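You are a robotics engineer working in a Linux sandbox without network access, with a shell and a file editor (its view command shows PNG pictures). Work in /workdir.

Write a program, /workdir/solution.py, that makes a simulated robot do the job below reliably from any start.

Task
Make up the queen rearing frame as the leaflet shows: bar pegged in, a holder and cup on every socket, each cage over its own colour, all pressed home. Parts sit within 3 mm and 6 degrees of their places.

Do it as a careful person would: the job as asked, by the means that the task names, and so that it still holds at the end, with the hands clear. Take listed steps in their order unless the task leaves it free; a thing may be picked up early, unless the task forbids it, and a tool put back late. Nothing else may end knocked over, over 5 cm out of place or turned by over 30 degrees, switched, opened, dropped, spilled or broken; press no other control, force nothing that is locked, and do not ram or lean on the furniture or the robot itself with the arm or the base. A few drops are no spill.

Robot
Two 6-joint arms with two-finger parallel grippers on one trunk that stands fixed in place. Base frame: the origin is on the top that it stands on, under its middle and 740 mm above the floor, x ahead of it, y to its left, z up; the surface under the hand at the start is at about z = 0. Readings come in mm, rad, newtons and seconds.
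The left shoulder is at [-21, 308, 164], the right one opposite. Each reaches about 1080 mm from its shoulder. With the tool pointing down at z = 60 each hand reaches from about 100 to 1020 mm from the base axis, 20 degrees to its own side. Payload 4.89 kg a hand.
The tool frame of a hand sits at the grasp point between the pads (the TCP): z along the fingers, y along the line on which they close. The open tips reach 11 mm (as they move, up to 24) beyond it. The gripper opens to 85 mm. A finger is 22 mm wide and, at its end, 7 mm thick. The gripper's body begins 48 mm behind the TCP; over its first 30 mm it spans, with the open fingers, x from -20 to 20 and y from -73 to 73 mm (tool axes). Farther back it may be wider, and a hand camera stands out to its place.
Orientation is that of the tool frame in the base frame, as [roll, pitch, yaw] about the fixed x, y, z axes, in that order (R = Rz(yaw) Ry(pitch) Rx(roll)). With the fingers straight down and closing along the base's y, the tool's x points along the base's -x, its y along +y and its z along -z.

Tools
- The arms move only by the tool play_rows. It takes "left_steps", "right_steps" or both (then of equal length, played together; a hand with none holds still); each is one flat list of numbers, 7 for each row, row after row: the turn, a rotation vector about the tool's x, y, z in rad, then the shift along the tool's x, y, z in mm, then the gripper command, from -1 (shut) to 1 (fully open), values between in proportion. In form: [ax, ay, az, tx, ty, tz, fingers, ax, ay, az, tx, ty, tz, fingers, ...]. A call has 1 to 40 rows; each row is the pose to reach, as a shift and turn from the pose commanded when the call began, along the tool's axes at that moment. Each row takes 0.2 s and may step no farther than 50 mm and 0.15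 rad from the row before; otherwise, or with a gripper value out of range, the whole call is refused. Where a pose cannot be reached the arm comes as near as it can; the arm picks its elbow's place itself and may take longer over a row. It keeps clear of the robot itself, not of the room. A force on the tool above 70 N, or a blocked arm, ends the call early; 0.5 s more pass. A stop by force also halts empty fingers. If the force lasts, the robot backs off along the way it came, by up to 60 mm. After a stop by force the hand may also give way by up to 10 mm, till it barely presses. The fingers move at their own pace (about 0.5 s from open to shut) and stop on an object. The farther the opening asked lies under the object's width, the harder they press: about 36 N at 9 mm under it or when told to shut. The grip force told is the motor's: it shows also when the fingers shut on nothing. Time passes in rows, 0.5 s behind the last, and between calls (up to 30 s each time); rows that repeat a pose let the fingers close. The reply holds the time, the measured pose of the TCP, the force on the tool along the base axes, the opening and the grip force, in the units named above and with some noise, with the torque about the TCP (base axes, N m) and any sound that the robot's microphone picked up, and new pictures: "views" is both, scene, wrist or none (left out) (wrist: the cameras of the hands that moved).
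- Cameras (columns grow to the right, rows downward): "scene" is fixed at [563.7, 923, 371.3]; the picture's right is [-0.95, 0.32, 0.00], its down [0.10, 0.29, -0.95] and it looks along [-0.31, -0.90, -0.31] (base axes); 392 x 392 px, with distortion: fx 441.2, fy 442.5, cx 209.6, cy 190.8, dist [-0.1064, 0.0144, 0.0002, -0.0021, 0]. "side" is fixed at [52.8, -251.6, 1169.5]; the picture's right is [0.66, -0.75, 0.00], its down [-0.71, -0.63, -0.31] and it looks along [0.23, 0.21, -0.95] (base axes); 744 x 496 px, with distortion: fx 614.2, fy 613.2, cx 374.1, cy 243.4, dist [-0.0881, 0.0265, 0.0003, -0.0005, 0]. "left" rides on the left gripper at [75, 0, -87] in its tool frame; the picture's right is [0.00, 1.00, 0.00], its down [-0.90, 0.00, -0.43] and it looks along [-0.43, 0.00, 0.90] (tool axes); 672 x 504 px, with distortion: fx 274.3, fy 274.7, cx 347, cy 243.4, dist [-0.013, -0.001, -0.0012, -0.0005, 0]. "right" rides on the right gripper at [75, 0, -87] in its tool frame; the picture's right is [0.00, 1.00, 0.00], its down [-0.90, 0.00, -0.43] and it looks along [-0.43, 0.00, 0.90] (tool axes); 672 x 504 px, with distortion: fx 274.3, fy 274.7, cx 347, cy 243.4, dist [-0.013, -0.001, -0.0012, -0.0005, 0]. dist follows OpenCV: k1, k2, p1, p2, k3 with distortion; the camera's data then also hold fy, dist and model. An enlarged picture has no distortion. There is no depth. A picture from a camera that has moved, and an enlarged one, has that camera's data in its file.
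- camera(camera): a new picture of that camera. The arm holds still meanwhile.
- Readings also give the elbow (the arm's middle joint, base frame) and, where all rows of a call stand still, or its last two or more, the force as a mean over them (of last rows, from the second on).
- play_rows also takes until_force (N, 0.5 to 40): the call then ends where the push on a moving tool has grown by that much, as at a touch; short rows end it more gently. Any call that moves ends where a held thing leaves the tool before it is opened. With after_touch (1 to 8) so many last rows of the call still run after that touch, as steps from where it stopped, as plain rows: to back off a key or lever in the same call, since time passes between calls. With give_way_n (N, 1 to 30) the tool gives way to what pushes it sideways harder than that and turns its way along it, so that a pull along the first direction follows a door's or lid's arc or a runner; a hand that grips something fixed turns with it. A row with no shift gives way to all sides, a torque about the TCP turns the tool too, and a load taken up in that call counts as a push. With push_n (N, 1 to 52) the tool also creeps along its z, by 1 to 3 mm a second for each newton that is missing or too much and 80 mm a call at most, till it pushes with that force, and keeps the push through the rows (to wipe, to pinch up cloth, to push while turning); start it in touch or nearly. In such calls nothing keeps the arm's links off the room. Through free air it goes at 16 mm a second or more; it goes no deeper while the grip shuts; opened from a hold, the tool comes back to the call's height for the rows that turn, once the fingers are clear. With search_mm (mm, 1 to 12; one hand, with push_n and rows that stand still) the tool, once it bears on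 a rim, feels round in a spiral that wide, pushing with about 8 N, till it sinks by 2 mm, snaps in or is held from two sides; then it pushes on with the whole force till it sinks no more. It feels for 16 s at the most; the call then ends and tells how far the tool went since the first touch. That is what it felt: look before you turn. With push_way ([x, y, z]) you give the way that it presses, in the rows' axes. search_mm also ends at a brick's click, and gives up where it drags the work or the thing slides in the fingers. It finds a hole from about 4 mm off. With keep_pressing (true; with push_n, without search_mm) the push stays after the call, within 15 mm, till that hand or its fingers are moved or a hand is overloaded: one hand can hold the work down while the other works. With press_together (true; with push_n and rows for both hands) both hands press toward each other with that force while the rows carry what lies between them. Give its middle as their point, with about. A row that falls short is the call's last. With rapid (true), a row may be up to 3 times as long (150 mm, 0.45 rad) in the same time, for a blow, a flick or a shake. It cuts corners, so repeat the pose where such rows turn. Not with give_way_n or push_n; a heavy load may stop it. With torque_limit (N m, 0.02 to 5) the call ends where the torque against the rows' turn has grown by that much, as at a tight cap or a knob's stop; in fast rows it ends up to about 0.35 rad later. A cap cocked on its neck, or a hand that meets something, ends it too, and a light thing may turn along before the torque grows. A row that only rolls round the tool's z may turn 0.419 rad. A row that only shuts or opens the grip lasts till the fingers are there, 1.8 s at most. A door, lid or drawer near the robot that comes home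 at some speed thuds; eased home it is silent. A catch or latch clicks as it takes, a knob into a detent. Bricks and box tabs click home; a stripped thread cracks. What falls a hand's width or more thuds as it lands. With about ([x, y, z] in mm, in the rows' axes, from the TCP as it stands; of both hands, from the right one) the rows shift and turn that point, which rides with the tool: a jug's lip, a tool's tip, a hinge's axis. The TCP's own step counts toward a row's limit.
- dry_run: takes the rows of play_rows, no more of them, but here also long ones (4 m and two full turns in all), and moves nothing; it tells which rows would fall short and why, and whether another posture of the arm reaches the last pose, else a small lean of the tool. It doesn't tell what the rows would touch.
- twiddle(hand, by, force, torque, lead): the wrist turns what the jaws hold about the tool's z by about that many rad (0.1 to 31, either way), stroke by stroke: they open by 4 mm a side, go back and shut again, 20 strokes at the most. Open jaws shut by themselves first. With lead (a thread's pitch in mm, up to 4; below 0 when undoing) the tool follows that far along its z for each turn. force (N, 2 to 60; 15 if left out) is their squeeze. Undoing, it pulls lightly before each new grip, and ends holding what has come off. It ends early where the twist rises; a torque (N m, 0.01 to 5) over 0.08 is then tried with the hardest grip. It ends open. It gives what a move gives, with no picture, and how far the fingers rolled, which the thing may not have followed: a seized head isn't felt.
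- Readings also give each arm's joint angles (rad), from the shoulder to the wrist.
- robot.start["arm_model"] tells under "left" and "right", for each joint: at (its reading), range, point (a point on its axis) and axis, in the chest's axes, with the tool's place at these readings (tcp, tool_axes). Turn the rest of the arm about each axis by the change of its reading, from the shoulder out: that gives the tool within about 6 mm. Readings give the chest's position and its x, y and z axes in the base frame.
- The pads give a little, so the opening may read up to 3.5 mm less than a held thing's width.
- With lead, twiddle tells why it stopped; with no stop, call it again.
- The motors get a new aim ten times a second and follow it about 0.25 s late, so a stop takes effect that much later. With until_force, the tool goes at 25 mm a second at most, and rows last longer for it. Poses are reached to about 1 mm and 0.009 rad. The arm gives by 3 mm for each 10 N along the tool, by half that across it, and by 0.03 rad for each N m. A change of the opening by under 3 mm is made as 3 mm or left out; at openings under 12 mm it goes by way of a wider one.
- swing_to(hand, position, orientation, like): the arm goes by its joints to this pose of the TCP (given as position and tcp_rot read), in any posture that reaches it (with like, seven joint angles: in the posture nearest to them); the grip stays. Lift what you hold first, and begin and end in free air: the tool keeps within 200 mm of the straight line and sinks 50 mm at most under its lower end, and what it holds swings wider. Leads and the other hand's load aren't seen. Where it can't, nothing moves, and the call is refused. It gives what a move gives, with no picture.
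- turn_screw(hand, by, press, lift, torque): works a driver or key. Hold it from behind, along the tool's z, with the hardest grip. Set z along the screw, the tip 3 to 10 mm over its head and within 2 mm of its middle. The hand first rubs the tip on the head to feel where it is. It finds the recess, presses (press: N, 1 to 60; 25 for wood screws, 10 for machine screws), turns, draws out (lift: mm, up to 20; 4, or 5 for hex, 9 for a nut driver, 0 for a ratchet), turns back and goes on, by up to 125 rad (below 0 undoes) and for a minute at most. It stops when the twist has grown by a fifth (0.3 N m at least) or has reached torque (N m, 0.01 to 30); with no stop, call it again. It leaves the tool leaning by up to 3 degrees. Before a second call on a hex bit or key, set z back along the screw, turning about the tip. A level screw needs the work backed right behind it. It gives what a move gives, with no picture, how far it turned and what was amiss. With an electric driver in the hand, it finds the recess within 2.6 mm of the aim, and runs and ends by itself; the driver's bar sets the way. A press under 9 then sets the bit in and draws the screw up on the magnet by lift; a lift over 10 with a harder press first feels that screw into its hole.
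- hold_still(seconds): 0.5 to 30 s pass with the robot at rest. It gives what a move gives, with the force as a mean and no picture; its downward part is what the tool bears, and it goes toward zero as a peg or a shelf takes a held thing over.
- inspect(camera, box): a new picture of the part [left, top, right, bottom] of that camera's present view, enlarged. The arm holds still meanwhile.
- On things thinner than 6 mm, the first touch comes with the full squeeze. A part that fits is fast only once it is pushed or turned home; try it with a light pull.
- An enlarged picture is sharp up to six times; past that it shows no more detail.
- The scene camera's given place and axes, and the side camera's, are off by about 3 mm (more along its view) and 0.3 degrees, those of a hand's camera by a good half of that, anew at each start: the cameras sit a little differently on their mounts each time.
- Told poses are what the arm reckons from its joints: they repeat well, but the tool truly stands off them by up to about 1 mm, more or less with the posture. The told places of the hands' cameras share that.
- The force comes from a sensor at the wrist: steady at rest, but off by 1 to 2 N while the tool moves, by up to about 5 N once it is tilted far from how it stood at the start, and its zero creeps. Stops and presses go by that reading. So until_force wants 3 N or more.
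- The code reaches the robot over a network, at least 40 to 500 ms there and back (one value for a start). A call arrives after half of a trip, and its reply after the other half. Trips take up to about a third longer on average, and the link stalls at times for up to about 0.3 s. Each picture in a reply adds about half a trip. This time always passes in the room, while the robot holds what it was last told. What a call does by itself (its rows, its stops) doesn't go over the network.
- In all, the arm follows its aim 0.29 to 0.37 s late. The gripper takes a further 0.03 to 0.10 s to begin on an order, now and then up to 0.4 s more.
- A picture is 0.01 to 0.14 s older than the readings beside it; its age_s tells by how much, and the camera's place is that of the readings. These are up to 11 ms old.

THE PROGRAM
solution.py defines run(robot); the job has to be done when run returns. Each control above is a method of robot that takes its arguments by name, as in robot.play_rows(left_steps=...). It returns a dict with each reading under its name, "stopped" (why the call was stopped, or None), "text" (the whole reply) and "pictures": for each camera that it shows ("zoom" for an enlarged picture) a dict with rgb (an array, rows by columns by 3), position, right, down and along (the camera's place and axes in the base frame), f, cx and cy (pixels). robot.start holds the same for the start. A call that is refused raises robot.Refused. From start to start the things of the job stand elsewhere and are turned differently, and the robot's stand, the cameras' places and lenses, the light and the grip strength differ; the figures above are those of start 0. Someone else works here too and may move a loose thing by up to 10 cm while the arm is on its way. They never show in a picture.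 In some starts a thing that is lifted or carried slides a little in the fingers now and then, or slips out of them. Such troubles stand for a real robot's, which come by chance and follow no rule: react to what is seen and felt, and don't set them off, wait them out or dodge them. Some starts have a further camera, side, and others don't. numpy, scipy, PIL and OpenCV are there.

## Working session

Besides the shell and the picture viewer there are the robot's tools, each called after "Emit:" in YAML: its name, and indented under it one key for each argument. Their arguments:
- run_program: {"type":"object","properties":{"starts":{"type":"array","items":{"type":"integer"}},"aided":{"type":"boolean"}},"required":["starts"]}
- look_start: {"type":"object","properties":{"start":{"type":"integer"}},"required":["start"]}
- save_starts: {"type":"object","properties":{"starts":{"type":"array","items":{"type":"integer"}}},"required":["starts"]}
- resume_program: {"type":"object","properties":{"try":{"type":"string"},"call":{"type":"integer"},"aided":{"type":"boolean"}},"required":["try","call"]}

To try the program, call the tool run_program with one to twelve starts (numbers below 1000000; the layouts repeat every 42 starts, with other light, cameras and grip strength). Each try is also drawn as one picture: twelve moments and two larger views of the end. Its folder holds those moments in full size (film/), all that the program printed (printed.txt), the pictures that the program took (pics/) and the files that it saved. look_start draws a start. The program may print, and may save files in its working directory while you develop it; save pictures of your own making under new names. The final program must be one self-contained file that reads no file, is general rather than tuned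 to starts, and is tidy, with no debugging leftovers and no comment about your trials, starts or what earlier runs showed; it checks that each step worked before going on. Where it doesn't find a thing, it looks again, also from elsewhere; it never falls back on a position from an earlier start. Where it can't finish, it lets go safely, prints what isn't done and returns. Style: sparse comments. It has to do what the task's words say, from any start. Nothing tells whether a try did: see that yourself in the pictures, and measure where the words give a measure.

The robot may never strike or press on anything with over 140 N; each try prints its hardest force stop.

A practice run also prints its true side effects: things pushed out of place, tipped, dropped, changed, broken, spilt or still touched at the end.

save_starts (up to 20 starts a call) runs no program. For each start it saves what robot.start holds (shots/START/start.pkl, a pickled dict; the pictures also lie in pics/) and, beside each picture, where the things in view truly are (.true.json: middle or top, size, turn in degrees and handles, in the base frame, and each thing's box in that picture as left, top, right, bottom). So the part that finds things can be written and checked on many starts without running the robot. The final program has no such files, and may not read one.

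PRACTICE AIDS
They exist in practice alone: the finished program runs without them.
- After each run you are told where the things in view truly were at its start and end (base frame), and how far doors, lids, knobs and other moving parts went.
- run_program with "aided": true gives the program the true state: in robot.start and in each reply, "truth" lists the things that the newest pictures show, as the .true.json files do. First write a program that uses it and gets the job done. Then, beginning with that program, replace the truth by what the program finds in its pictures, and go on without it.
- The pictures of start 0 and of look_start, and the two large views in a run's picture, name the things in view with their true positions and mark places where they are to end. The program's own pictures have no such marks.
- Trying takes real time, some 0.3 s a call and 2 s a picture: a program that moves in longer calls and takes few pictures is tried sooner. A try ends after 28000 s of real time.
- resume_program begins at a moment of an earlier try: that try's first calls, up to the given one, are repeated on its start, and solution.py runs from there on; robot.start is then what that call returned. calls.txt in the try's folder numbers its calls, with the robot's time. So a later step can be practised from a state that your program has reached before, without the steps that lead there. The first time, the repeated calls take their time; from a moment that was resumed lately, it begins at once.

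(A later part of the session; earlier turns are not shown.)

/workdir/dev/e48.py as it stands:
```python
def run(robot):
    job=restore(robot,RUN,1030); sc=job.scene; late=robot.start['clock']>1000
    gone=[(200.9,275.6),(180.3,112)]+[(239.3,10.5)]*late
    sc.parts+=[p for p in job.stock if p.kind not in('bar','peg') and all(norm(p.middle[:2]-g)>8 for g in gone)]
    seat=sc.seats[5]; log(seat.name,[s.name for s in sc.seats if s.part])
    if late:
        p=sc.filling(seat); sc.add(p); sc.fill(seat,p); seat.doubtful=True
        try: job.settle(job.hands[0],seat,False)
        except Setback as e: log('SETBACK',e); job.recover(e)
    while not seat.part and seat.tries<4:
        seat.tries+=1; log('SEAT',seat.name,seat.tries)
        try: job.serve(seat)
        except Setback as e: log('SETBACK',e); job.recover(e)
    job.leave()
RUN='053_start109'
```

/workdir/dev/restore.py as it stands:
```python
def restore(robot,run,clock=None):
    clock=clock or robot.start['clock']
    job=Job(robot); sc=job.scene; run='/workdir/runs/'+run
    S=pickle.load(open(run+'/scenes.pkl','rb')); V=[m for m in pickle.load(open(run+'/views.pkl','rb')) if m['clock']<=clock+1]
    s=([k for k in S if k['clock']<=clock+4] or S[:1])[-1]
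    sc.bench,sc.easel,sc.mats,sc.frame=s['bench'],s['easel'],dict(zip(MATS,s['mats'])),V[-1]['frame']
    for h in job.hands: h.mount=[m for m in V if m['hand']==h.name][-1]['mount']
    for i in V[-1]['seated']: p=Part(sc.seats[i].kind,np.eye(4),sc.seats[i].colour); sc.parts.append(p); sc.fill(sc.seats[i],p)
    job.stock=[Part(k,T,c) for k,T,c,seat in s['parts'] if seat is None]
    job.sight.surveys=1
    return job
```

```bash
cd /workdir && cat src/70_job.py
```

```text
SQUEEZE = {"bar": 12, "peg": 12, "holder": 12, "cup": 4, "cage": 4}
LIMIT_IN_FINGERS = {"bar": 6, "holder": 24, "cup": 7, "cage": 7}
TRIES = 9


class Job:
    """Fills the seats in the leaflet's order, and looks again whenever a step goes wrong."""

    def __init__(self, robot):
        self.scene = Scene()
        self.hands = left, right = [Hand(robot, name, self.scene) for name in ("left", "right")]
        left.other, right.other = right, left
        self.sight = Sight(self.scene, self.hands)

    def work(self):
        self.survey()
        for _ in range(4):
            while seat := self.next_seat():
                seat.tries += 1
                log("SEAT", seat.name, seat.tries)
                try:
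                    self.serve(seat)
                except Setback as trouble:
                    print(f"{seat.name}: {trouble}; looking again")
                    log("SETBACK", trouble)
                    self.recover(trouble)
            if self.inspect():
                return

    def next_seat(self):
        for seat in self.scene.seats:
            if not seat.part and seat.tries < TRIES and (seat.needs is None or seat.needs.part):
                return seat
        return None

    def survey(self):
        for _ in range(3):
            with contextlib.suppress(Setback):
                return self.sight.survey()
        return self.sight.survey()

    def serve(self, seat):
        """Puts a part in the seat, or else moves one to where it can be taken for that."""
        wanted = lambda: [part for part in self.scene.loose() if (part.kind, part.colour) == (seat.kind, seat.colour)]
        if seat.doubtful and self.adopt(seat):
            return
        if not wanted():
            seat.tries += 1
            self.survey()
        cocked = [part for part in wanted() if norm(part.middle - self.scene.filling(seat).middle) < seat.depth + 10]
        parts = cocked or sorted(wanted(), key=lambda part: norm(part.middle - self.scene.frame[:3, 3]))
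        shover = Shover(self.scene, self.hands, seat.tries)
        if not parts:
            if seat.kind == "cup" and seat.tries > 2 and (shove := next(shover.on_frame(), None)):
                self.shove(*shove)  # a cup can roll out of sight under the rail
            raise Setback("no such part is to be seen")
        part, hand, grasp, resting = self.choose(parts, seat)
        if hand is None:
            part = parts[seat.tries % len(parts)]
            shove = shover.freeing(part)
            for hindrances in [self.scene.bumps] + [hand.barred for hand in self.hands]:
                hindrances.clear()
            if shove:
                self.shove(*shove)
            raise PartLost(part, "lay where the fingers could not take it")
        self.pick(hand, grasp, part, max(0.55 - 0.04 * seat.tries, SURE))
        if resting is None:
            self.fit(hand, seat)
        else:
            log("   staging to", resting[:3, 3], resting[:3, 2])
            self.set_down(hand, resting)

    def adopt(self, seat):
        """After a mishap at a seat, finds out whether the part has got into it all the same, and if so presses it home."""
        part = self.scene.filling(seat)
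        if seat.kind != "peg" and self.standing(seat) is None:
            seat.doubtful = False
            self.sight.rescan(part.middle)
            return False
        self.scene.add(part)
        self.scene.fill(seat, part)
        self.settle(min(self.hands, key=lambda hand: hand.parked), seat, False)
        return True

    def choose(self, parts, seat):
        """The part, hand and grasp to go on with, and where to lay the part down if it cannot go straight to the seat."""
        least, best = np.inf, (None,) * 4
        for part in parts:
            if least > 6:
                cost, hand, grasp = Planner(self.scene, part).direct(self.hands, seat)
                log("    direct", cost)
                if cost + 4 * part.troubles < least:
                    least, best = cost + 4 * part.troubles, (part, hand, grasp, None)
        for part in parts:
            if least > 13:
                cost, *plan = Planner(self.scene, part).staging(self.hands, seat)
                log("    staging", cost)
                if cost + 2 < least:
                    least, best = cost + 2, (part, *plan)
        return best

    def shove(self, hand, T, by, of_frame):
        log("   SHOVE", hand.name, T[:3, 3], T[:3, 2], by, of_frame)
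        way, up, gone = unit(by), -T[:3, 2], 0
        hand.other.park()
        hand.travel(shifted(T, 50 * up), 0)
        if not hand.line(T, 8, until_force=5):
            hand.line(shifted(T, by), 3, until_force=12 if of_frame else 5)
            gone = max((hand.T - T)[:3, 3] @ way - RUN_UP, 0)
        hand.line(shifted(hand.T, 50 * up - 2 * way), 12)
        if of_frame:
            self.scene.move_frame(shifted(self.scene.frame, gone * way))
            self.scene.frame_shoved += gone * way
        self.sight.check_frame()

    def pick(self, hand, grasp, part, least_share):
        log("   pick", part, part.middle, part.T[:3, 2], hand.name, "tool", grasp.T[:3, 2], "hold", grasp.hold[:3, 2], grasp.hold[:3, 3], "open", grasp.opening - grasp.width, "short", grasp.short)
        part.troubles += 1
        on_part = inverse(part.T) @ grasp.T
        hand.other.park()
        hand.travel(shifted(grasp.T, 60 * grasp.up), grasp.opening)
        for height, play in (14, 8), (0, 3):
            moved = self.sight.follow(hand, part, least_share - 0.08 * (height == 0))
            grasp.T = part.T @ on_part
            if moved > play or Planner(self.scene, part, 0.7).finger_cost(grasp.T, grasp.width, grasp.opening)[0] == np.inf:
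                raise Setback(f"the {part} lies a little differently")
            try:
                hand.approach(shifted(grasp.T, height * grasp.up), 8 if height else 2)
            except Touched:
                tips = carry(hand.T, [(0, side * (hand.width + 7) / 2, tip_reach(hand.width)) for side in (1, -1)])
                self.scene.bumps += [drum(np.eye(4), 3, 0, tip[2], tip[:2]) for tip in tips]
                raise
        miss = carry(inverse(hand.T), grasp.T[:3, 3]) * (1, 0, 1)
        hand.rest(max(grasp.width - SQUEEZE[part.kind], 0))
        hand.rest()
        log("    grip", miss, hand.width, hand.force)
        if abs(hand.width - grasp.width + 0.3) > 2:
            hand.rest(grasp.opening)
            raise PartLost(part)
        hand.held, hand.hold, hand.grasp = part, shifted(grasp.hold, miss), grasp
        self.scene.bumps.clear()
        if hand.line(shifted(hand.T, 70 * grasp.up), 20):
            raise Setback(f"the {part} does not come up")

    def let_go(self, hand, up):
        part, hand.held = hand.held, None
        part.T = hand.T @ hand.hold
        hand.rest(hand.grasp.width + 2 * LEEWAY)
        hand.line(shifted(hand.T, 55 * up), 12)
        return part

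    def set_down(self, hand, T, up=None):
        """Lays the held part down with the tool at T, and finds how it has come to lie."""
        up = upward(T) if up is None else up
        hand.travel(shifted(T, 50 * up))
        hand.line(shifted(T, 10 * up), 8, until_force=5)
        zero = hand.rest()
        hand.push(-up, (hand.T - T)[:3, 3] @ up + 1.5, 2.0, zero, 2.0)
        part = self.let_go(hand, up)
        self.scene.forget(part)
        self.sight.rescan(part.middle)

    def fit(self, hand, seat):
        """Brings the held part to its seat, puts it in and presses it home."""
        target = self.aim(hand, seat)
        hand.snapped, seat.doubtful = False, True
        {"bar": self.lower_bar, "peg": self.slide_peg}.get(seat.kind, self.plug_in)(hand, seat, target)
        self.scene.fill(seat, self.let_go(hand, upward(hand.T)))
        self.settle(hand, seat, hand.snapped)

    def settle(self, hand, seat, snapped):
        """Gets a part that stands in its seat fully home; if that fails, the seat counts as open again."""
        try:
            self.drive_peg(seat) if seat.kind == "peg" else self.press(hand, seat, snapped)
        except Setback as trouble:
            seat.doubtful = not isinstance(trouble, PartLost)
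            self.scene.forget(seat.part)
            raise

    def aim(self, hand, seat):
        """Hovers high over the seat and checks the hold. Gives the pose on the frame that the part is to take."""
        scene, part = self.scene, hand.held
        for _ in range(3):
            _, T = Planner(scene, part, 0.7).seating(hand, hand.hold, hand.grasp, seat)
            if T is None:
                break
            target, frame = inverse(scene.frame) @ T @ hand.hold, scene.frame
            aside = -50 * np.sign(frame[0, 1]) * frame[:3, 1] * (seat.kind == "bar")
            hand.travel(shifted(self.tool_for(hand, frame, target, seat, seat.depth + 5), 45 * Z + aside))
            view = hand.view(carry(hand.T @ hand.hold, (0, 0, LENGTH.get(part.kind, 0) / 2)), LENGTH.get(part.kind, 300) + 35)
            slid = self.sight.in_hand(hand, view)
            self.sight.frame_past(hand, view, ["frame", "bar"], 3.0, True)
            if slid < 1.5 and apart(frame, scene.frame)[0] < 4:
                return target
        raise Setback(f"the {part} sits badly in the fingers")

    def tool_for(self, hand, frame, target, seat, short):
        return frame @ shifted(target, (short - hand.grasp.short) * seat.out) @ inverse(hand.hold)

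    def sight_in(self, hand, seat, check_hold=True):
        """Looks at the held part and its seat together. Gives the frame's pose as this hand sees it."""
        span = {"bar": 330, "peg": 120, "cage": 130}.get(seat.kind, 90)
        view = hand.view(carry(hand.T @ hand.hold, (0, 0, LENGTH.get(seat.kind, 0) / 4)), span)
        if check_hold:
            self.sight.in_hand(hand, view)
        if seat.kind == "bar":
            return self.scene.frame
        if seat.kind == "peg":
            return self.sight.frame_past(hand, view, ["frame", "bar"], 2.1, True)
        return self.sight.frame_past(hand, view, ["bar", "holder", "cup"], 1.0, False)

    def lower_bar(self, hand, seat, target):
        """The bar is as long as its gap, so one end goes in first and is set against its wall before the other follows."""
        def path(frame, x, z, tilt):
            end = carry(target, (132, 0, 0))
            return frame @ shifted(turned(target, tilt * Y, end), vec(x, 0, z - SLOT_FLOOR)) @ inverse(hand.hold)

        hand.line(path(self.scene.frame, -2.5, POST_TOP + 30, 0.05), 15)
        hand.approach(path(self.scene.frame, -2.5, POST_TOP + 5, 0.05), 8)
        frame = self.sight_in(hand, seat)
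        hand.approach(path(frame, -2.5, POST_TOP + 3, 0.05))
        zero = hand.rest()
        try:
            for x, tilt in ((-2.5, 0.05), (1.5, 0.05), (1.5, 0), (0.9, 0)):
                if hand.line(path(frame, x, 72, tilt), 1.5, until_force=9):
                    raise Setback("the bar catches on a post")
                log("      bar", hand.rest() - zero, hand.T[:3, 3] - path(frame, x, 72, tilt)[:3, 3])
            home = path(frame, 0.9, SLOT_FLOOR, 0)
            place, _ = hand.push(-Z, hand.T[2, 3] - home[2, 3] + 1, LIMIT_IN_FINGERS["bar"], zero, 4.0)
            if place[2] - home[2, 3] > 5:
                raise Setback("the bar sticks in the slots")
        except Setback:
            hand.line(shifted(hand.T, 45 * Z), 8)
            raise

    def slide_peg(self, hand, seat, target):
        """The frame slides at a light push, so the peg goes in by short steps and its way is judged from pictures."""
        frame, outside = self.scene.frame, seat.depth + 4
        out = lambda: frame[:3, :3] @ seat.out
        place = lambda short: self.tool_for(hand, frame, target, seat, short)
        left = lambda: (hand.T - place(0))[:3, 3] @ out()
        hand.approach(place(outside), 8)
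        for lift in (0, -1.5, 1.5, -3, 3):
            frame = self.sight_in(hand, seat)
            hand.approach(shifted(place(outside), lift * Z), 3)
            zero = hand.rest()
            try:
                for _ in range(4):
                    hand.push(-out(), left() + 1.2, 2.2, zero, 3.5)
                    frame = self.sight_in(hand, seat, False)
                    log("    peg short", left(), lift)
                    if not 1.0 < left() < seat.depth - 8:
                        break
                    hand.approach(shifted(place(left()), (hand.T - place(0))[2, 3] * Z), 3)
            except Setback as trouble:
                print(f"{seat.name}: {trouble}")
            if left() < 5:
                return
            hand.line(shifted(hand.T, (outside - left()) * out()), 4, until_force=15)
        raise Setback("the peg does not go through its holes")

    def drive_peg(self, seat):
        """Works on a peg in its holes till it is seen to be home with its head square."""
        stops = seat.stops
        for limit in (2.2, 2.2, 2.8, 4, 4, None):
            off = self.standing(seat)
            if seat.is_home(off) or off is None and seat.stops > stops:
                return
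            if limit:
                self.pinch_peg(seat, 8 if off is None else off[2, 3], 0 if seat.is_deep(off) else limit)
        raise Setback("the peg is not home")

    def pinch_peg(self, seat, short, limit):
        """Takes a peg by its head, which turns it square, and pushes it with up to limit N."""
        part, out = seat.part, seat.part.T[:3, 2]
        part.T = shifted(self.scene.frame @ seat.T, short * out)
        _, hand, grasp = Planner(self.scene, part).taking(self.hands, seat)
        if hand is None:
            raise Setback("there is no room to take the peg")
        hand.other.park()
        hand.travel(shifted(grasp.T, 45 * grasp.up), grasp.opening)
        hand.approach(grasp.T, 8)
        zero = hand.rest()
        hand.rest(grasp.width - SQUEEZE["peg"])
        hand.rest()
        gripped = hand.width > grasp.width - 2.5
        seat.pinches += 1
        if gripped and limit and hand.push(-out, short + 1.5, limit, zero, 2.0)[1] > 2:
            seat.stops += 1
        log("   PINCH", hand.name, round(short, 1), limit, grasp.T[:3, 2], grasp.opening, hand.width, seat.stops)
        hand.rest(grasp.opening)
        hand.line(shifted(hand.T, 45 * grasp.up), 8)
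        if not gripped:
            raise PartLost(part, "is not in its place")

    def plug_in(self, hand, seat, target):
        """Sets a holder, cup or cage on its mate, and tries a little to the sides if it stands on the rim."""
        frame, short = self.scene.frame, hand.grasp.short
        hand.approach(self.tool_for(hand, frame, target, seat, seat.depth + 5), 8)
        for ahead, aside in (0, 0), (1.6, 0), (-1.6, 0), (0, 1.6), (0, -1.6):
            frame = self.sight_in(hand, seat)
            sideways = hand.T[:3, 1] * (1, 1, 0)
            home = shifted(self.tool_for(hand, frame, target, seat, 0), aside * sideways + ahead * np.cross(sideways, Z))
            hand.approach(shifted(home, (seat.depth + 2.5) * Z))
            zero = hand.rest()
            if seat.depth > 10 and not hand.line(shifted(home, 6 * Z), 2.5, until_force=5):
                hand.rest()
            place, _ = hand.push(-Z, hand.T[2, 3] - home[2, 3] - short + 0.5, LIMIT_IN_FINGERS[seat.kind], zero, drift=2.0)
            log("    plug", place - home[:3, 3], _)
            if hand.snapped or place[2] - home[2, 3] < 4.5:
                return
            hand.line(shifted(home, (seat.depth + 5) * Z), 5)
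        raise Setback(f"the {hand.held} does not go in")

    def poise(self, hand, seat, point):
        """Brings shut fingertips over a point of the frame, this hand's if it can. Gives the hand and its pose at the point."""
        for hand in hand, hand.other:
            T = Planner(self.scene, seat.part).pressing(hand, point)
            if T is not None:
                hand.other.park()
                hand.travel(shifted(T, 40 * Z), 0)
                return hand, T
        raise Setback("there is no room to press")

    def press(self, hand, seat, snapped):
        """Presses a part home with the shut fingertips, which also tells its height."""
        scene, part = self.scene, seat.part
        top = carry(seat.T, (0, 0, LENGTH.get(part.kind, SOCKET_TOP)))
        hand, T = self.poise(hand, seat, carry(scene.frame, top))
        view = hand.view(part.middle, 330 if part.kind == "bar" else LENGTH[part.kind] + 90)
        frame = self.sight.fit_frame([view], ["frame"] if part.kind == "bar" else ["bar"], 2.1 if part.kind == "bar" else 1.0)
        if self.sight.stands(seat, [view], frame) is None:
            if self.standing(seat) is None:
                raise PartLost(part, "is not in its place")
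            hand, T = self.poise(hand, seat, carry(scene.frame, top))
        T = pose(carry(frame, top) + tip_reach(0) * Z, T[:3, :3])
        hand.approach(shifted(T, 9 * Z), 8)
        zero = hand.rest()
        for limit in (12,) if part.kind == "bar" else (48, 58):
            hand.snapped = snapped
            place, load = hand.push(-Z, hand.T[2, 3] - T[2, 3] + 3, limit, zero, 4.0)
            height, snapped = place[2] - T[2, 3], hand.snapped
            log("    PRESS", part.kind, round(height, 1), round(load, 1), "snap" * snapped)
            if snapped or load < 5 or part.kind == "cup" and height < 1.5:
                break
        hand.line(shifted(T, 40 * Z), 12)
        if load < 5 or height > 2.2:
            raise Setback(f"the {part} is not home")

    def standing(self, seat):
        """Looks at a seat, from two sides if need be. Gives the pose of a part in it, reckoned from home, or None."""
        across, middle, seen = bearing(self.scene.frame[:3, 1]), self.scene.filling(seat).middle, []
        looks = ([(0, None), (0.8, across)], [(0.4, across + 1)]) if seat.kind == "peg" else ([(0.8, across)], [(0.5, across + np.pi)])
        for ways in looks:
            views = [view for slant, azimuth in ways if (view := self.sight.look(middle, slant, LENGTH.get(seat.kind, 220) + 80, azimuth))]
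            if views:
                frame = self.sight.fit_frame(views, ["frame"] if seat.kind in ("bar", "peg") else ["frame", "bar"], 2.1)
                off = self.sight.stands(seat, views, frame)
                if off is not None:
                    return off
            seen += views
        if seat.kind not in ("bar", "peg"):
            self.sight.find_cocked(seat, seen)
        return None

    def inspect(self):
        """Goes over the finished frame and presses home what is not. Tells whether all was in place."""
        good = True
        for seat in reversed(self.scene.seats):
            try:
                if seat.part and seat.kind in ("peg", "cage") and not seat.is_home(self.standing(seat)):
                    good = False
                    self.settle(min(self.hands, key=lambda hand: hand.parked), seat, False)
            except Setback as trouble:
                good = False
                print(f"{seat.name}: {trouble}; looking again")
                log("SETBACK", trouble)
                self.recover(trouble)
        return good

    def recover(self, trouble):
        """Gets the hands clear and empty, and brings the scene up to date."""
        for _ in range(3):
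            try:
                for hand in self.hands:
                    self.clear(hand)
                if isinstance(trouble, PartLost):
                    self.scene.forget(trouble.part)
                    self.sight.rescan(trouble.part.middle)
                elif isinstance(trouble, FrameLost):
                    self.survey()
                return
            except Setback as more:
                log("RECOVERY SETBACK", more)
                trouble = more if isinstance(more, FrameLost) else trouble

    def clear(self, hand):
        part, where = hand.held, hand.T[:3, 3]
        if part and hand.width < hand.grasp.width - 2.5:
            hand.held = None
            self.scene.forget(part)
        if hand.travel_room(hand.q, self.scene.obstacles(without=[hand.held]), hand.other.q) < 15 and hand.T[2, 3] < 200:
            if hand.line(shifted(hand.T, 55 * Z), 10, until_force=5 if hand.held else 15) and hand.held:
                self.scene.forget(self.let_go(hand, Z))
        if hand.held:
            self.set_down(hand, hand.grasp.T, hand.grasp.up)
        elif part:
            self.sight.rescan(where)

    def leave(self):
        """Lays down what is still held, parks the arms and tells what is not done."""
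        for step in (self.clear, Hand.park, Hand.park):
            for hand in self.hands:
                try:
                    step(hand)
                except Setback as trouble:
                    print(trouble)
        missing = [seat.name for seat in self.scene.seats if not seat.part]
        print("Not done: " + ", ".join(missing) if missing else "The frame is made up.")


def run(robot):
    job = Job(robot)
    try:
        job.work()
    except Setback as trouble:
        print(f"Giving up: {trouble}")
    job.leave()
```

```bash
cd /workdir && cat src/50_hand.py
```

```text
STIFFNESS = 2.4  # N for each mm that the arm is aimed into something


class Setback(Exception):
    """A step did not work; the job looks again and goes on from what it finds."""


class FrameLost(Setback):
    pass


class Touched(Setback):
    pass


class PartLost(Setback):
    def __init__(self, part, why="is not where it was"):
        super().__init__(f"the {part} {why}")
        self.part = part


class Hand:
    """One arm: its readings, its moves and its camera."""

    def __init__(self, robot, name, scene):
        self.robot, self.name, self.scene, self.other = robot, name, scene, None
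        self.limb = Limb(robot.start["arm_model"][name], vec(*robot.start["chest position"]))
        self.side = self.limb.mirror[1, 1]
        self.read(robot.start)
        self.opening = round(self.width)
        self.lens = robot.camera(camera=name)["pictures"][name]
        self.camera = inverse(self.T) @ View(self.lens).told
        self.mount = np.eye(4)
        self.held = self.hold = self.grasp = None
        self.snapped, self.barred = False, []
        self.foot = carry(self.limb.mirror, self.limb.shoulder)[:2]
        scene.feet.append(self.foot)
        self.home = self.limb.joints(pose((340, 640 * self.side, 330), DOWN))

    def call(self, control, **arguments):
        try:
            reply = getattr(self.robot, control)(**arguments)
        except self.robot.Refused as refusal:
            raise Setback(f"refused: {refusal}") from None
        self.snapped |= "snap" in str(reply.get("heard"))
        return reply

    def read(self, reply):
        get = lambda key: reply[f"{self.name}_{key}"]
        self.T = pose(get("position"), Rotation.from_euler("xyz", get("tcp_rot")).as_matrix())
        self.q = np.array(get("joint angles"))[JOINTS]
        self.width = get("width")
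        self.force = vec(*reply.get(f"{self.name}_mean force", get("force")))

    def play(self, poses, opening=None, **options):
        """Goes through the poses, as far as the arm follows them. Tells why the robot stopped early, if it did."""
        self.opening = self.opening if opening is None else opening
        while poses:
            n = next((i for i, T in enumerate(poses) if i == 40 or apart(self.T, T)[1] > 2.9), len(poses))
            back, fingers = inverse(self.T), np.clip(self.opening / 42.5 - 1, -1, 1)
            steps = [float(v) for T in poses[:n] for v in (*rotvec(back @ T), *(back @ T)[:3, 3], fingers)]
            reply = self.call("play_rows", **{f"{self.name}_steps": steps}, **options)
            self.read(reply)
            self.other.read(reply)
            if self.held and self.width < self.grasp.width - 2.5:
                raise Setback(f"the {self.held} is not in the fingers")
            if reply["stopped"]:
                log("      stopped:", reply["stopped"][:70], self.T[:3, 3], self.force)
                return reply["stopped"]
            poses = poses[n:] if apart(self.T, poses[n - 1])[0] < 4 else []
        return None

    def steps(self, goal, pace=40.0, start=None):
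        start = self.T if start is None else start
        way, angle = apart(start, goal)
        n = int(max(way / pace, angle / min(0.12, pace / 150))) + 1
        return [blend(start, goal, (i + 1) / n) for i in range(n)]

    def line(self, goal, pace=40.0, **options):
        return self.play(self.steps(goal, pace) + [goal], **options)

    def approach(self, goal, pace=5.0):
        """Goes straight to a pose close to other things, and stops at a touch."""
        touched = self.line(goal, pace, until_force=7)
        for _ in range(2):
            way, angle = apart(self.T, goal)
            if way < (2 if touched else 5) and (way > 0.35 or angle > 0.004):
                self.line(goal, 5)
        if apart(self.T, goal)[0] > 2:
            log("      short", goal[:3, 3], self.T[:3, 3], self.q, self.force)
            self.bar(goal)
            raise Touched(f"the {self.name} hand met something") if touched else Setback(f"the {self.name} hand fell short")

    def rest(self, opening=None):
        self.play([self.T] * 3, opening)
        return self.force

    def nudge(self, by):
        return self.play([shifted(self.T, by * share) for share in (0.5, 1, 1, 1)])

    def push(self, way, reach, limit, zero, step=3.0, drift=np.inf):
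        """Pushes on till the tool has gone reach, bears limit N, has felt a snap or has yielded drift sideways; then eases off.

        zero is the force in free air. Gives where the tool stood under the load, and that load.
        """
        start, stopped = self.T[:3, 3], False
        for _ in range(30):
            force, place = self.force - zero, self.T[:3, 3]
            left, load = reach - (place - start) @ way, -force @ way
            log("      push", round(left, 1), force, self.width, "SNAP" * self.snapped)
            if stopped or left < 0.3 or load > limit or self.snapped and load > 8 or norm(np.cross(place - start, way)) > drift:
                break
            on = min(step, max(1.0, (limit - load) / STIFFNESS + 0.5 + (load < 1) * step), left + 0.3 + 0.3 * max(load, 0))
            stopped = self.nudge(on * way + 0.15 * (force + load * way))
        if norm(force) > 2:
            self.nudge(0.85 * force / STIFFNESS if load > 5 else 0.2 * force)
        return place, load

    def posture(self, T):
        """The joint angles for a tool pose, or None if it is out of reach or like one that the arm has failed to reach."""
        q = self.limb.joints(T)
        return None if q is None or any(np.abs(q - bad).max() < 0.15 for bad in self.barred) else q

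    def bar(self, T):
        self.barred += [q for q in [self.limb.joints(T)] if q is not None]

    def arm_room(self, q, T, obstacles, other=None):
        """The room left round the arm and the body of the hand."""
        upper, fore, wrist = self.limb.balls(q)
        hand = placed(T, BODY_BALLS)
        outer = np.vstack([wrist + (0, 0, 0, 9), hand, placed(T, FINGER_ZONE)])
        theirs = self.other.bulk(tuple(self.other.home if other is None else other))
        return min(obstacles.room(hand), obstacles.room(np.vstack([fore, wrist])) - 15, gap(outer, upper) - 16,
                   gap(hand, fore) - 15, gap(np.vstack([upper, fore, outer]), theirs) - 15)

    @functools.lru_cache(8)
    def bulk(self, q):
        T = self.limb.tool(q)
        return np.vstack(self.limb.balls(q) + [placed(T, BODY_BALLS), placed(T, grid((0,), (-45, 45), (-40, 0), 35))])

    def travel_room(self, q, obstacles, other=None):
        T = self.limb.tool(q)
        tips = placed(T, finger_balls(round(self.opening))[::3])
        if self.held:
            tips = np.vstack([tips, placed(T @ self.hold, self.held.balls())])
        return min(self.arm_room(q, T, obstacles, other) + 8, obstacles.room(tips), tips[:, 2].min() - 25)

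    def postures(self, a, b):
        return np.linspace(a, b, 2 + int(np.abs(b - a).max() / 0.03))

    def route(self, goal, extra, clearance):
        """Postures that lead to the posture goal, clear of everything, by way of some usual and some extra stops."""
        obstacles, ends = self.scene.obstacles(without=[self.held]), [self.q, goal]
        stops = [shifted(self.limb.tool(q), rise * Z) for q in ends for rise in (50, 120, 220)]
        stops += [pose((x, y * self.side, 330), turn(yaw * Z) @ DOWN)
                  for x, y in ((450, 0), (450, 300), (400, 550)) for yaw in (-2.2, 0, 2.2)]
        nodes = ends + [q for q in map(self.posture, stops) if q is not None]
        scatter = np.random.default_rng(0).normal(0, 0.3, (extra, 6))
        nodes += [q for q in scatter + np.resize(ends, (extra, 6))
                  if self.limb.joints(self.limb.tool(q)) is not None and self.travel_room(q, obstacles, self.other.q) > clearance]
        spare = [self.travel_room(q, obstacles, self.other.q) for q in ends]

        def free(a, b):
            for q in self.postures(a, b)[2::3]:
                need = min([clearance] + [s - 2 + 1.4 * clearance * np.abs(q - e).max() for s, e in zip(spare, ends)])
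                if self.travel_room(q, obstacles, self.other.q) < need:
                    return False
            return True

        cost = lambda a, b: 0.1 + norm((a - b) * (2, 2, 1.5, 1, 1, 0.7))
        queue, reached = [(0.0, 0.0, [0])], set()
        while queue:
            _, gone, path = heapq.heappop(queue)
            here = nodes[path[-1]]
            if path[-1] in reached or len(path) > 1 and not free(nodes[path[-2]], here):
                continue
            if path[-1] == 1:
                return [nodes[i] for i in path]
            reached.add(path[-1])
            for i, q in enumerate(nodes):
                if i not in reached:
                    heapq.heappush(queue, (gone + cost(here, q) + cost(q, goal), gone + cost(here, q), path + [i]))
        return None

    def set_fingers(self, opening):
        """Opens or shuts the empty fingers, higher up if they have no room for that here."""
        if opening == self.opening:
            return
        sweep = np.vstack([finger_balls(round(width)) for width in np.linspace(self.opening, opening, 6)])
        for _ in range(3):
            if self.scene.obstacles().room(placed(self.T, sweep)) < 9:
                log("      rise")
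                self.line(shifted(self.T, 20 * upward(self.T)), 10)
        self.rest(opening)

    def way_to(self, goal):
        """Tool poses, a row apart, along a free way to the goal."""
        q = self.limb.joints(goal)
        route = q is not None and (self.route(q, 0, 18) or self.route(q, 60, 14) or self.route(q, 120, 8))
        if not route:
            self.bar(goal)
            raise Setback(f"no free way for the {self.name} arm")
        fine = [self.limb.tool(p) for a, b in zip(route, route[1:]) for p in self.postures(a, b)]
        poses = [self.T]
        for T, after in zip(fine, fine[1:]):
            way, angle = apart(poses[-1], after)
            if way > 45 or angle > 0.135:
                poses.append(T)
        return poses[1:] + self.steps(goal, start=poses[-1]) + [goal]

    def travel(self, goal, opening=None):
        """Takes the tool to a pose in free air, by a planned way."""
        if opening is not None:
            self.set_fingers(opening)
        for _ in range(3):
            if stopped := self.play(self.way_to(goal)):
                raise Setback(f"the {self.name} arm did not arrive: {stopped}")
            if apart(self.T, goal)[0] > 1.5:
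                self.rest()
            way, angle = apart(self.T, goal)
            if way < 5 and angle < 0.03:
                return
            log("      short", goal[:3, 3], self.T[:3, 3], self.q)
        self.bar(goal)
        raise Setback(f"the {self.name} arm fell short")

    @property
    def parked(self):
        return np.abs(self.q - self.home).max() < 0.05

    def park(self):
        if not self.parked:
            self.travel(self.limb.tool(self.home))

    def view(self, point=None, span=0.0, box=None):
        """A picture that shows span mm round the point, or the given part of the camera's field, or all of it."""
        height, width = self.lens["rgb"].shape[:2]
        if point is not None:
            local = carry(inverse(self.T @ self.camera), point)
            half = np.clip(span / 2 * self.lens["f"] / local[2], width / 12, width / 2) * vec(1, height / width)
            middle = vec(self.lens["cx"], self.lens["cy"]) + self.lens["f"] * local[:2] / local[2]
            middle = np.clip(middle, half, (width, height) - half)
            box = np.r_[middle - half, middle + half].clip(0, (width, height) * 2)
        if box is None:
            picture = self.call("camera", camera=self.name)["pictures"][self.name]
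        else:
            picture = self.call("inspect", camera=self.name, box=[float(v) for v in box])["pictures"]["zoom"]
        robot = self.limb.balls(self.q)[:2] + [self.other.bulk(tuple(self.other.q)), rod((0, 0, 20), (-100, 0, 500), 48)]
        robot = np.vstack(robot + [rod((*foot, 0), (*foot, 140), 66) for foot in self.scene.feet])
        return View(picture, self.T, self.mount, [(hand_shape(self.width), self.T)], robot)

    def viewpoint(self, point, slant, azimuth=None, distance=185.0):
        """A tool pose from which the camera has a clear sight of the point, near to the wished slant and azimuth."""
        obstacles, options = self.scene.obstacles(without=[self.held]), []
        for a, less, lean, more in itertools.product(np.arange(-np.pi, np.pi, np.pi / 8), (0, 0.25, 0.5), (-0.2, -0.6, 0.15), (0, 45, 110)):
            off = abs(slant - less)
            R = turn(a * Z) @ turn(-(off + lean) * Y) @ DOWN
            eye = point - (distance + more) * (np.sin(off) * heading(a) - np.cos(off) * Z)
            T = pose(eye - R @ self.camera[:3, 3], R)
            q = self.posture(T)
            if q is not None:
                wish = 0 if azimuth is None else 6 * abs(wrap(a - azimuth))
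                options.append((norm((q - self.q) * (1, 1, 1, 1, 1, 0.6)) + wish + 10 * less + 2 * abs(lean + 0.2) + more / 25, T, q, eye))
        round_it = point + 12 * np.array([X, -X, Y, -Y, Z])
        hidden = lambda shape, P, eye: shape.hides(carry(inverse(P), round_it), carry(inverse(P), eye)).any()
        screens = [(shape, P) for shape, P in self.scene.fixed() if not hidden(shape, P, point + 200 * Z)]
        assembly, back = self.scene.assembly(), inverse(self.scene.frame)
        covered = lambda eye: point[2] < RAIL_TOP and assembly.hides(carry(back, [point]), carry(back, eye))[0]
        for _, T, q, eye in sorted(options, key=lambda option: option[0] + 20 * covered(option[3])):
            if not any(hidden(shape, P, eye) for shape, P in screens) and self.travel_room(q, obstacles) > 20:
                return T
        return None
```

```bash
cd /workdir && cat src/60_sight.py; ./build.sh dev dev/restore.py dev/e48.py
```

```text
SURVEY = (470, 60, 0), (330, 90, -0.45), (400, 310, -0.45), (470, 310, 0), (470, 560, 0), (400, 560, -0.45)
# How the frame may have been pushed: along its length, and across at either end.
SHIFTS = vec((0, 1, 1), (0, 1, 0), (0, 0, 1), (1, 0, 0), (0.7, 0.7, 0.7), (-0.7, 0.7, 0.7))


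class Sight:
    """Looks at the table with the hands' cameras, and keeps the scene up to date."""

    def __init__(self, scene, hands):
        self.scene, self.hands, self.surveys, self.blanks = scene, hands, 0, []

    def look(self, point, slant, span, azimuth=None, distance=185.0, hands=None):
        """A picture of the point from free air, by whichever hand gets there; None if neither does."""
        hands = hands or sorted(self.hands, key=lambda hand: norm(point[:2] - hand.foot) + 120 * hand.parked)
        for hand in (hand for hand in hands for _ in range(2) if not hand.held):
            hand.set_fingers(85)
            T = hand.viewpoint(point, slant, azimuth, distance)
            if T is not None:
                with contextlib.suppress(Setback):
                    hand.other.park()
                    hand.travel(T)
                    return hand.view(point, span)
        log("   no look at", point)
        return None

    def sweep(self):
        """Pictures of the whole table, from other places each time, with the hand that took each."""
        shift, yaw = vec(*((0, 0, 0), (-40, -70, -30), (-90, 50, 0))[self.surveys % 3]), (0, -1.4, 1.4)[self.surveys % 3]
        self.surveys += 1
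        for hand in self.hands:
            hand.other.park()
            for x, y, lean in SURVEY:
                try:
                    place = (vec(x, y, 310) + shift) * (1, hand.side, 1)
                    hand.travel(pose(place, turn(yaw * hand.side * Z) @ turn(-lean * Y) @ DOWN), 85)
                except Setback:
                    continue
                height, width = hand.lens["rgb"].shape[:2]
                yield hand, hand.view()
                yield hand, hand.view(box=(0.22 * width, 0, 0.82 * width, 0.6 * height))

    def survey(self):
        """Finds the bench, the frame and every loose part."""
        scene, taken = self.scene, list(self.sweep())
        views, first, self.blanks = [view for _, view in taken], scene.frame is None, []
        if scene.bench is None:
            scene.find_bench(views[::2])
        if scene.bench is None:
            raise Setback("the mats are not to be seen")
        overview = Overview(scene, views)
        T, share = overview.find_frame()
        log("survey: frame", T[:3, 3], share)
        if share < SURE:
            raise Setback("the frame is not to be seen")
        scene.move_frame(T)
        if first:
            try:
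                for hand in sorted(self.hands, key=lambda hand: hand.parked):
                    self.calibrate(hand)
            except Setback:
                scene.frame = None
                raise
            for hand, view in taken:
                view.remount(hand.mount)
        else:
            self.check_frame()
        for mat, T in scene.mats.items():
            scene.fit_mat(mat, [T], views)
        self.take_stock(overview)

    def calibrate(self, hand):
        """Finds the camera's true place on the hand, and the frame's, from pictures of the posts."""
        scene = self.scene
        F = scene.frame if scene.frame[1, 0] * hand.side > 0 else scene.frame @ FLIP
        looks = (-1, 0, 1.57), (-1, 0.6, np.pi), (1, 0.6, 0.5), (1, 0, -1.57), (1, 0.6, -1.2), (1, 0.6, np.pi)
        views = [self.look(carry(F, (end * HOLE_X, 0, 60)), slant, 120, bearing(F[:3, 0]) + azimuth, hands=[hand])
                 for end, slant, azimuth in looks]
        views = [view for view in views if view]
        (F, mount), share = best_of(calibrate(FRAME, F, views, pose(by)) for by in (0 * X, 3 * X, -3 * X, 3 * Y, -3 * Y))
        log("calibrate", hand.name, len(views), F[:3, 3], mount[:3, 3], share)
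        if share < 0.5 or len(views) < 4:
            raise Setback(f"the {hand.name} camera's pictures of the frame do not agree")
        hand.mount = mount
        for view in views:
            view.remount(mount)
        F = max(F, F @ FLIP, key=lambda T: edge_share(SLOT_EDGES, T, views))
        log("   slots", edge_share(SLOT_EDGES, F, views), edge_share(SLOT_EDGES, F @ FLIP, views))
        scene.move_frame(pose(F[:3, 3] * (1, 1, 0), turn(bearing(F[:3, 0]) * Z)))

    def fit_frame(self, views, kinds, spread):
        """The frame's pose as these pictures show it. It is first sought within about spread of where it was."""
        shape, frame = self.scene.assembly(*kinds), self.scene.frame
        slack = lambda size: slack_of([size * X, size * Y, 0.5 * Z], [size / 150 * Z])
        starts = [0 * X] + [spread * way for way in (X, -X, Y, -Y)] * (spread > 2)
        fits = [fit_edges(shape, frame @ pose(by), views, slack(spread), max(spread, 1.5), frame) for by in starts]
        T, share = max(fits, key=lambda fit: fit[1] - 0.01 * apart(fit[0], frame)[0])
        for size in (2.5, 5, 8, 12, 4):
            if share < 0.6:
                starts = [T @ pose((x, (a + b) / 2, 0), turn((a - b) / 2 / HOLE_X * Z)) for x, a, b in size * np.vstack([SHIFTS, -SHIFTS])]
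                found = best_of(fit_edges(shape, start, views, slack(3), 2.0) for start in starts)
                log("      frame wide", size, round(share, 2), found[0][:3, 3] - frame[:3, 3], found[1])
                T, share = found if found[1] > share + 0.05 else (T, share)
        log("    frame", T[:3, 3] - frame[:3, 3], round(wrap(bearing(T[:3, 0]) - bearing(frame[:3, 0])) * 57.3, 2), round(share, 2))
        if share < 0.5:
            raise FrameLost("the frame is not where it was")
        self.scene.move_frame(shifted(T, -T[2, 3] * Z))
        return T

    def check_frame(self):
        ends = carry(self.scene.frame, [(-HOLE_X, 0, 60), (HOLE_X, 0, 60)])
        views = [self.look(end, 0.3, 160) for end in ends]
        self.fit_frame([view for view in views if view], ["frame"], 4.0)

    def take_stock(self, overview):
        """Makes out the things in the overview that are not known yet."""
        scene = self.scene
        if not any(part.kind == "bar" for part in scene.parts):
            T, share = overview.find_bar()
            log("bar", T[:3, 3], T[:3, 2], share)
            if share > SURE:
                scene.parts.append(bar := Part("bar", T))
                views = [view for slant in (0, 0.6) if (view := self.look(bar.middle, slant, 320, bearing(T[:3, 1]), 260))]
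                bar.T = fit_bar(T, views or overview.showing(T))[0]
                log("bar", bar.T[:3, 3], bar.T[:3, 2])
        scene.patches = [patch for patch in overview.patches() if not any(patch.is_like(blank) for blank in self.blanks)]
        while scene.patches:
            hand = min(self.hands, key=lambda hand: hand.parked)
            self.make_out(min(scene.patches, key=lambda patch: norm(patch.middle - hand.T[:3, 3]) - 2 * hand.side * patch.middle[1]))
        keep(scene)

    def make_out(self, patch):
        scene = self.scene
        views = [self.look(patch.middle, slant, 140) for slant in (0, 0.6)]
        scene.patches.remove(patch)
        closeup = Closeup(scene, [view for view in views if view], patch.middle)
        within = 12 + 0.3 * norm(patch.points - patch.middle, axis=1).max()
        kinds, least = TINTS[patch.tint]
        fits = []
        for rise in (0, 6, 12, 19, 26) if closeup.views else ():
            found = [(kind, *closeup.make_out(kind, patch.tint, patch.middle, within, rise)) for kind in kinds]
            fits += [fit for fit in found if rise == 0 or fit[2] > 0.5]
            if not 0.05 < max(fit[2] for fit in fits) < 0.55:
                break
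        log("  patch", patch.tint, patch.middle[:2].round(), len(patch.points), [(f[0], round(float(f[2]), 2), round(float(f[3]), 2)) for f in fits])
        parts = [(Part(kind, T, patch.tint if kind == "cage" else None), share * np.sqrt(area))
                 for kind, T, share, cover, area in fits if share > SURE and cover > 0.3]
        frame = Obstacles(solids_of(FRAME, scene.frame))
        parts = [(part, score) for part, score in parts if frame.room(np.array([[*part.middle, 2]])) > 0]
        if parts:
            part = best_of(parts)[0]
            log("     ->", part, part.middle, part.T[:3, 2])
            scene.add(part)
            axis = placed(part.T, part.balls())[:, :2]
            rest = patch.points[norm(patch.points[:, None, :2] - axis, axis=2).min(1) > RADIUS[part.kind] + 6]
            if len(rest) * Overview.CELL ** 2 > least:
                scene.patches.append(Patch(patch.tint, rest))
        else:
            self.blanks.append(patch)

    def rescan(self, point):
        """Takes stock anew round a point."""
        view = self.look(point * (1, 1, 0), 0, 340, distance=290)
        if view:
            ground = self.scene.ground(view)
            in_sight = lambda point: view.shows(point[None], 40)[0] and ground[tuple(view.project(point)[0].astype(int)[::-1])]
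            for part in self.scene.loose():
                if in_sight(part.middle) and fit_part(part.kind, part.T, [view], shift=(1, 1, 0.5), angle=0.03)[1] < SURE:
                    log("   gone", part, part.middle)
                    self.scene.forget(part)
            self.take_stock(Overview(self.scene, [view, min(self.hands, key=lambda hand: hand.parked).view()]))

    def follow(self, hand, part, least):
        """Corrects a loose part's pose from the hand that hovers over it. Gives how far it has moved."""
        kind, before = part.kind, part.T
        views = [hand.view(part.middle, LENGTH.get(kind, 220) + 35)]
        slack = slack_of([2 * X, 2 * Y, 0.3 * Z], [0.08 * Z, 0.01 * X, 0.01 * Y])
        T, share = fit_edges(part.shape, before, views, slack, 1.5)
        if share < 0.65:
            starts = [shifted(before, way * heading(a)) for way in (2.5, 6) for a in np.arange(8) * np.pi / 4] + lookalikes(kind, T)
            T, share = best_of([(T, share + 0.01)] + [fit_edges(part.shape, S, views, slack, 2.0) for S in starts])
        log("    follow", carry(T, (0, 0, 10)) - carry(before, (0, 0, 10)), round(apart(T, before)[1] * 57.3, 1), round(share, 2))
        if share < least:
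            raise PartLost(part)
        part.T = T
        return norm(ends(kind, T) - ends(kind, before), axis=1).max()

    def in_hand(self, hand, view):
        """Corrects the held part's pose in the fingers. Gives how far it has slid."""
        part, T, across = hand.held, hand.T @ hand.hold, hand.T[:3, 1]
        view, down = view.behind(self.scene.assembly(), self.scene.frame), -upward(hand.T)
        pivot = carry(inverse(hand.hold), (0, 0, tip_reach(hand.width) - 6))
        tight = slack_of([down, 0.5 * np.cross(across, down), 0.3 * across], [0.03 * across])
        S, share = fit_edges(part.shape, T, [view], tight, 1.5, pivot=pivot)
        log("    in hand", carry(inverse(hand.T), carry(S, pivot)) - carry(hand.hold, pivot), round(rotvec(S @ inverse(T)) @ across * 57.3, 1), share)
        if share < 0.62:
            showing = lambda P: len(view.edges(part.shape, P)[0]) + 1
            angles = np.arange(-2, 3) * 0.15 if share < CERTAIN else (0, 0.15, -0.15)
            starts = [turned(shifted(T, drop * down), angle * across, carry(T, pivot)) for drop in (0, 3, 6, 10) for angle in angles]
            fits = [fit_edges(part.shape, P, [view], tight * vec(4, 1, 1, 4)[:, None], 2.0, pivot=pivot) for P in starts]
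            likely = lambda P: abs((carry(P, pivot) - carry(T, pivot)) @ np.cross(across, down)) < 1.2 + 5 * apart(P, T)[1]
            fits = [(P, found * min(showing(P) / showing(T), 1) - 0.5 * apart(P, T)[1]) for P, found in fits if likely(P)]
            S, share = best_of([(S, share + 0.1)] + fits)
            log("       wide", carry(inverse(hand.T), carry(S, pivot)) - carry(hand.hold, pivot), round(rotvec(S @ inverse(T)) @ across * 57.3, 1), share)
        if share < CERTAIN:
            raise Setback(f"the {part} has moved in the fingers")
        hand.hold = inverse(hand.T) @ S
        return norm(ends(part.kind, S) - ends(part.kind, T), axis=1).max()

    def frame_past(self, hand, view, kinds, spread, wide):
        """The frame's pose as it shows past the held part; a wide picture is added if asked for or needed."""
        views = [view] + ([hand.view()] if wide else [])
        try:
            return self.fit_frame([view.behind(hand.held.shape, hand.T @ hand.hold) for view in views], kinds, spread)
        except FrameLost:
            if wide:
                raise
            return self.frame_past(hand, view, kinds, spread, True)

    def stands(self, seat, views, frame):
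        """The pose of the seat's part in these pictures, reckoned from home (z is the way out), or None if it is not seen there."""
        home = frame @ seat.T
        x, y, out = home[:3, :3].T
        slack = slack_of([3 * out, 0.7 * x, 0.7 * y], [0.03 * x, 0.03 * y] + [0.15 * out] * (seat.kind == "peg"))
        depths, spins = (np.arange(0, 16, 2.5), np.arange(-2, 4) * np.pi / 12) if seat.kind == "peg" else ((0, 2.5, 5, 8), [0])
        starts = [home @ pose(depth * Z, turn(spin * Z)) for depth in depths for spin in spins]
        views = [view.behind(self.scene.assembly(without=seat), frame) for view in views]
        T, share = best_of(fit_edges(SHAPES[seat.kind], start, views, slack, 1.5) for start in starts)
        off = inverse(home) @ T
        log("    stands", off[:3, 3], rotvec(off) * 57.3, round(share, 2))
        return off if share > CERTAIN and norm(off[:2, 3]) < 2.5 and between(off[:3, 2], Z) < 0.12 else None

    def find_cocked(self, seat, views):
        """Takes note of a part that stands aslant on the rim of its seat."""
        scene, home = self.scene, self.scene.frame @ seat.T
        starts = [home @ pose(0.8 * seat.depth * Z, turn(lean * heading(a))) for lean in (0.15, 0.35) for a in ALL_ROUND[::3]]
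        views = [view.behind(scene.assembly(without=seat), scene.frame) for view in views]
        for _ in range(3):
            T, share = best_of(fit_part(seat.kind, start, views, 2.0) for start in starts)
            starts = [T @ pose(2 * way) for way in (0 * X, X, -X, Y, -Y, Z, -Z)]
        log("    cocked", (inverse(home) @ T)[:3, 3], T[:3, 2], share)
        if share > CERTAIN:
            scene.add(Part(seat.kind, T, seat.colour))
```

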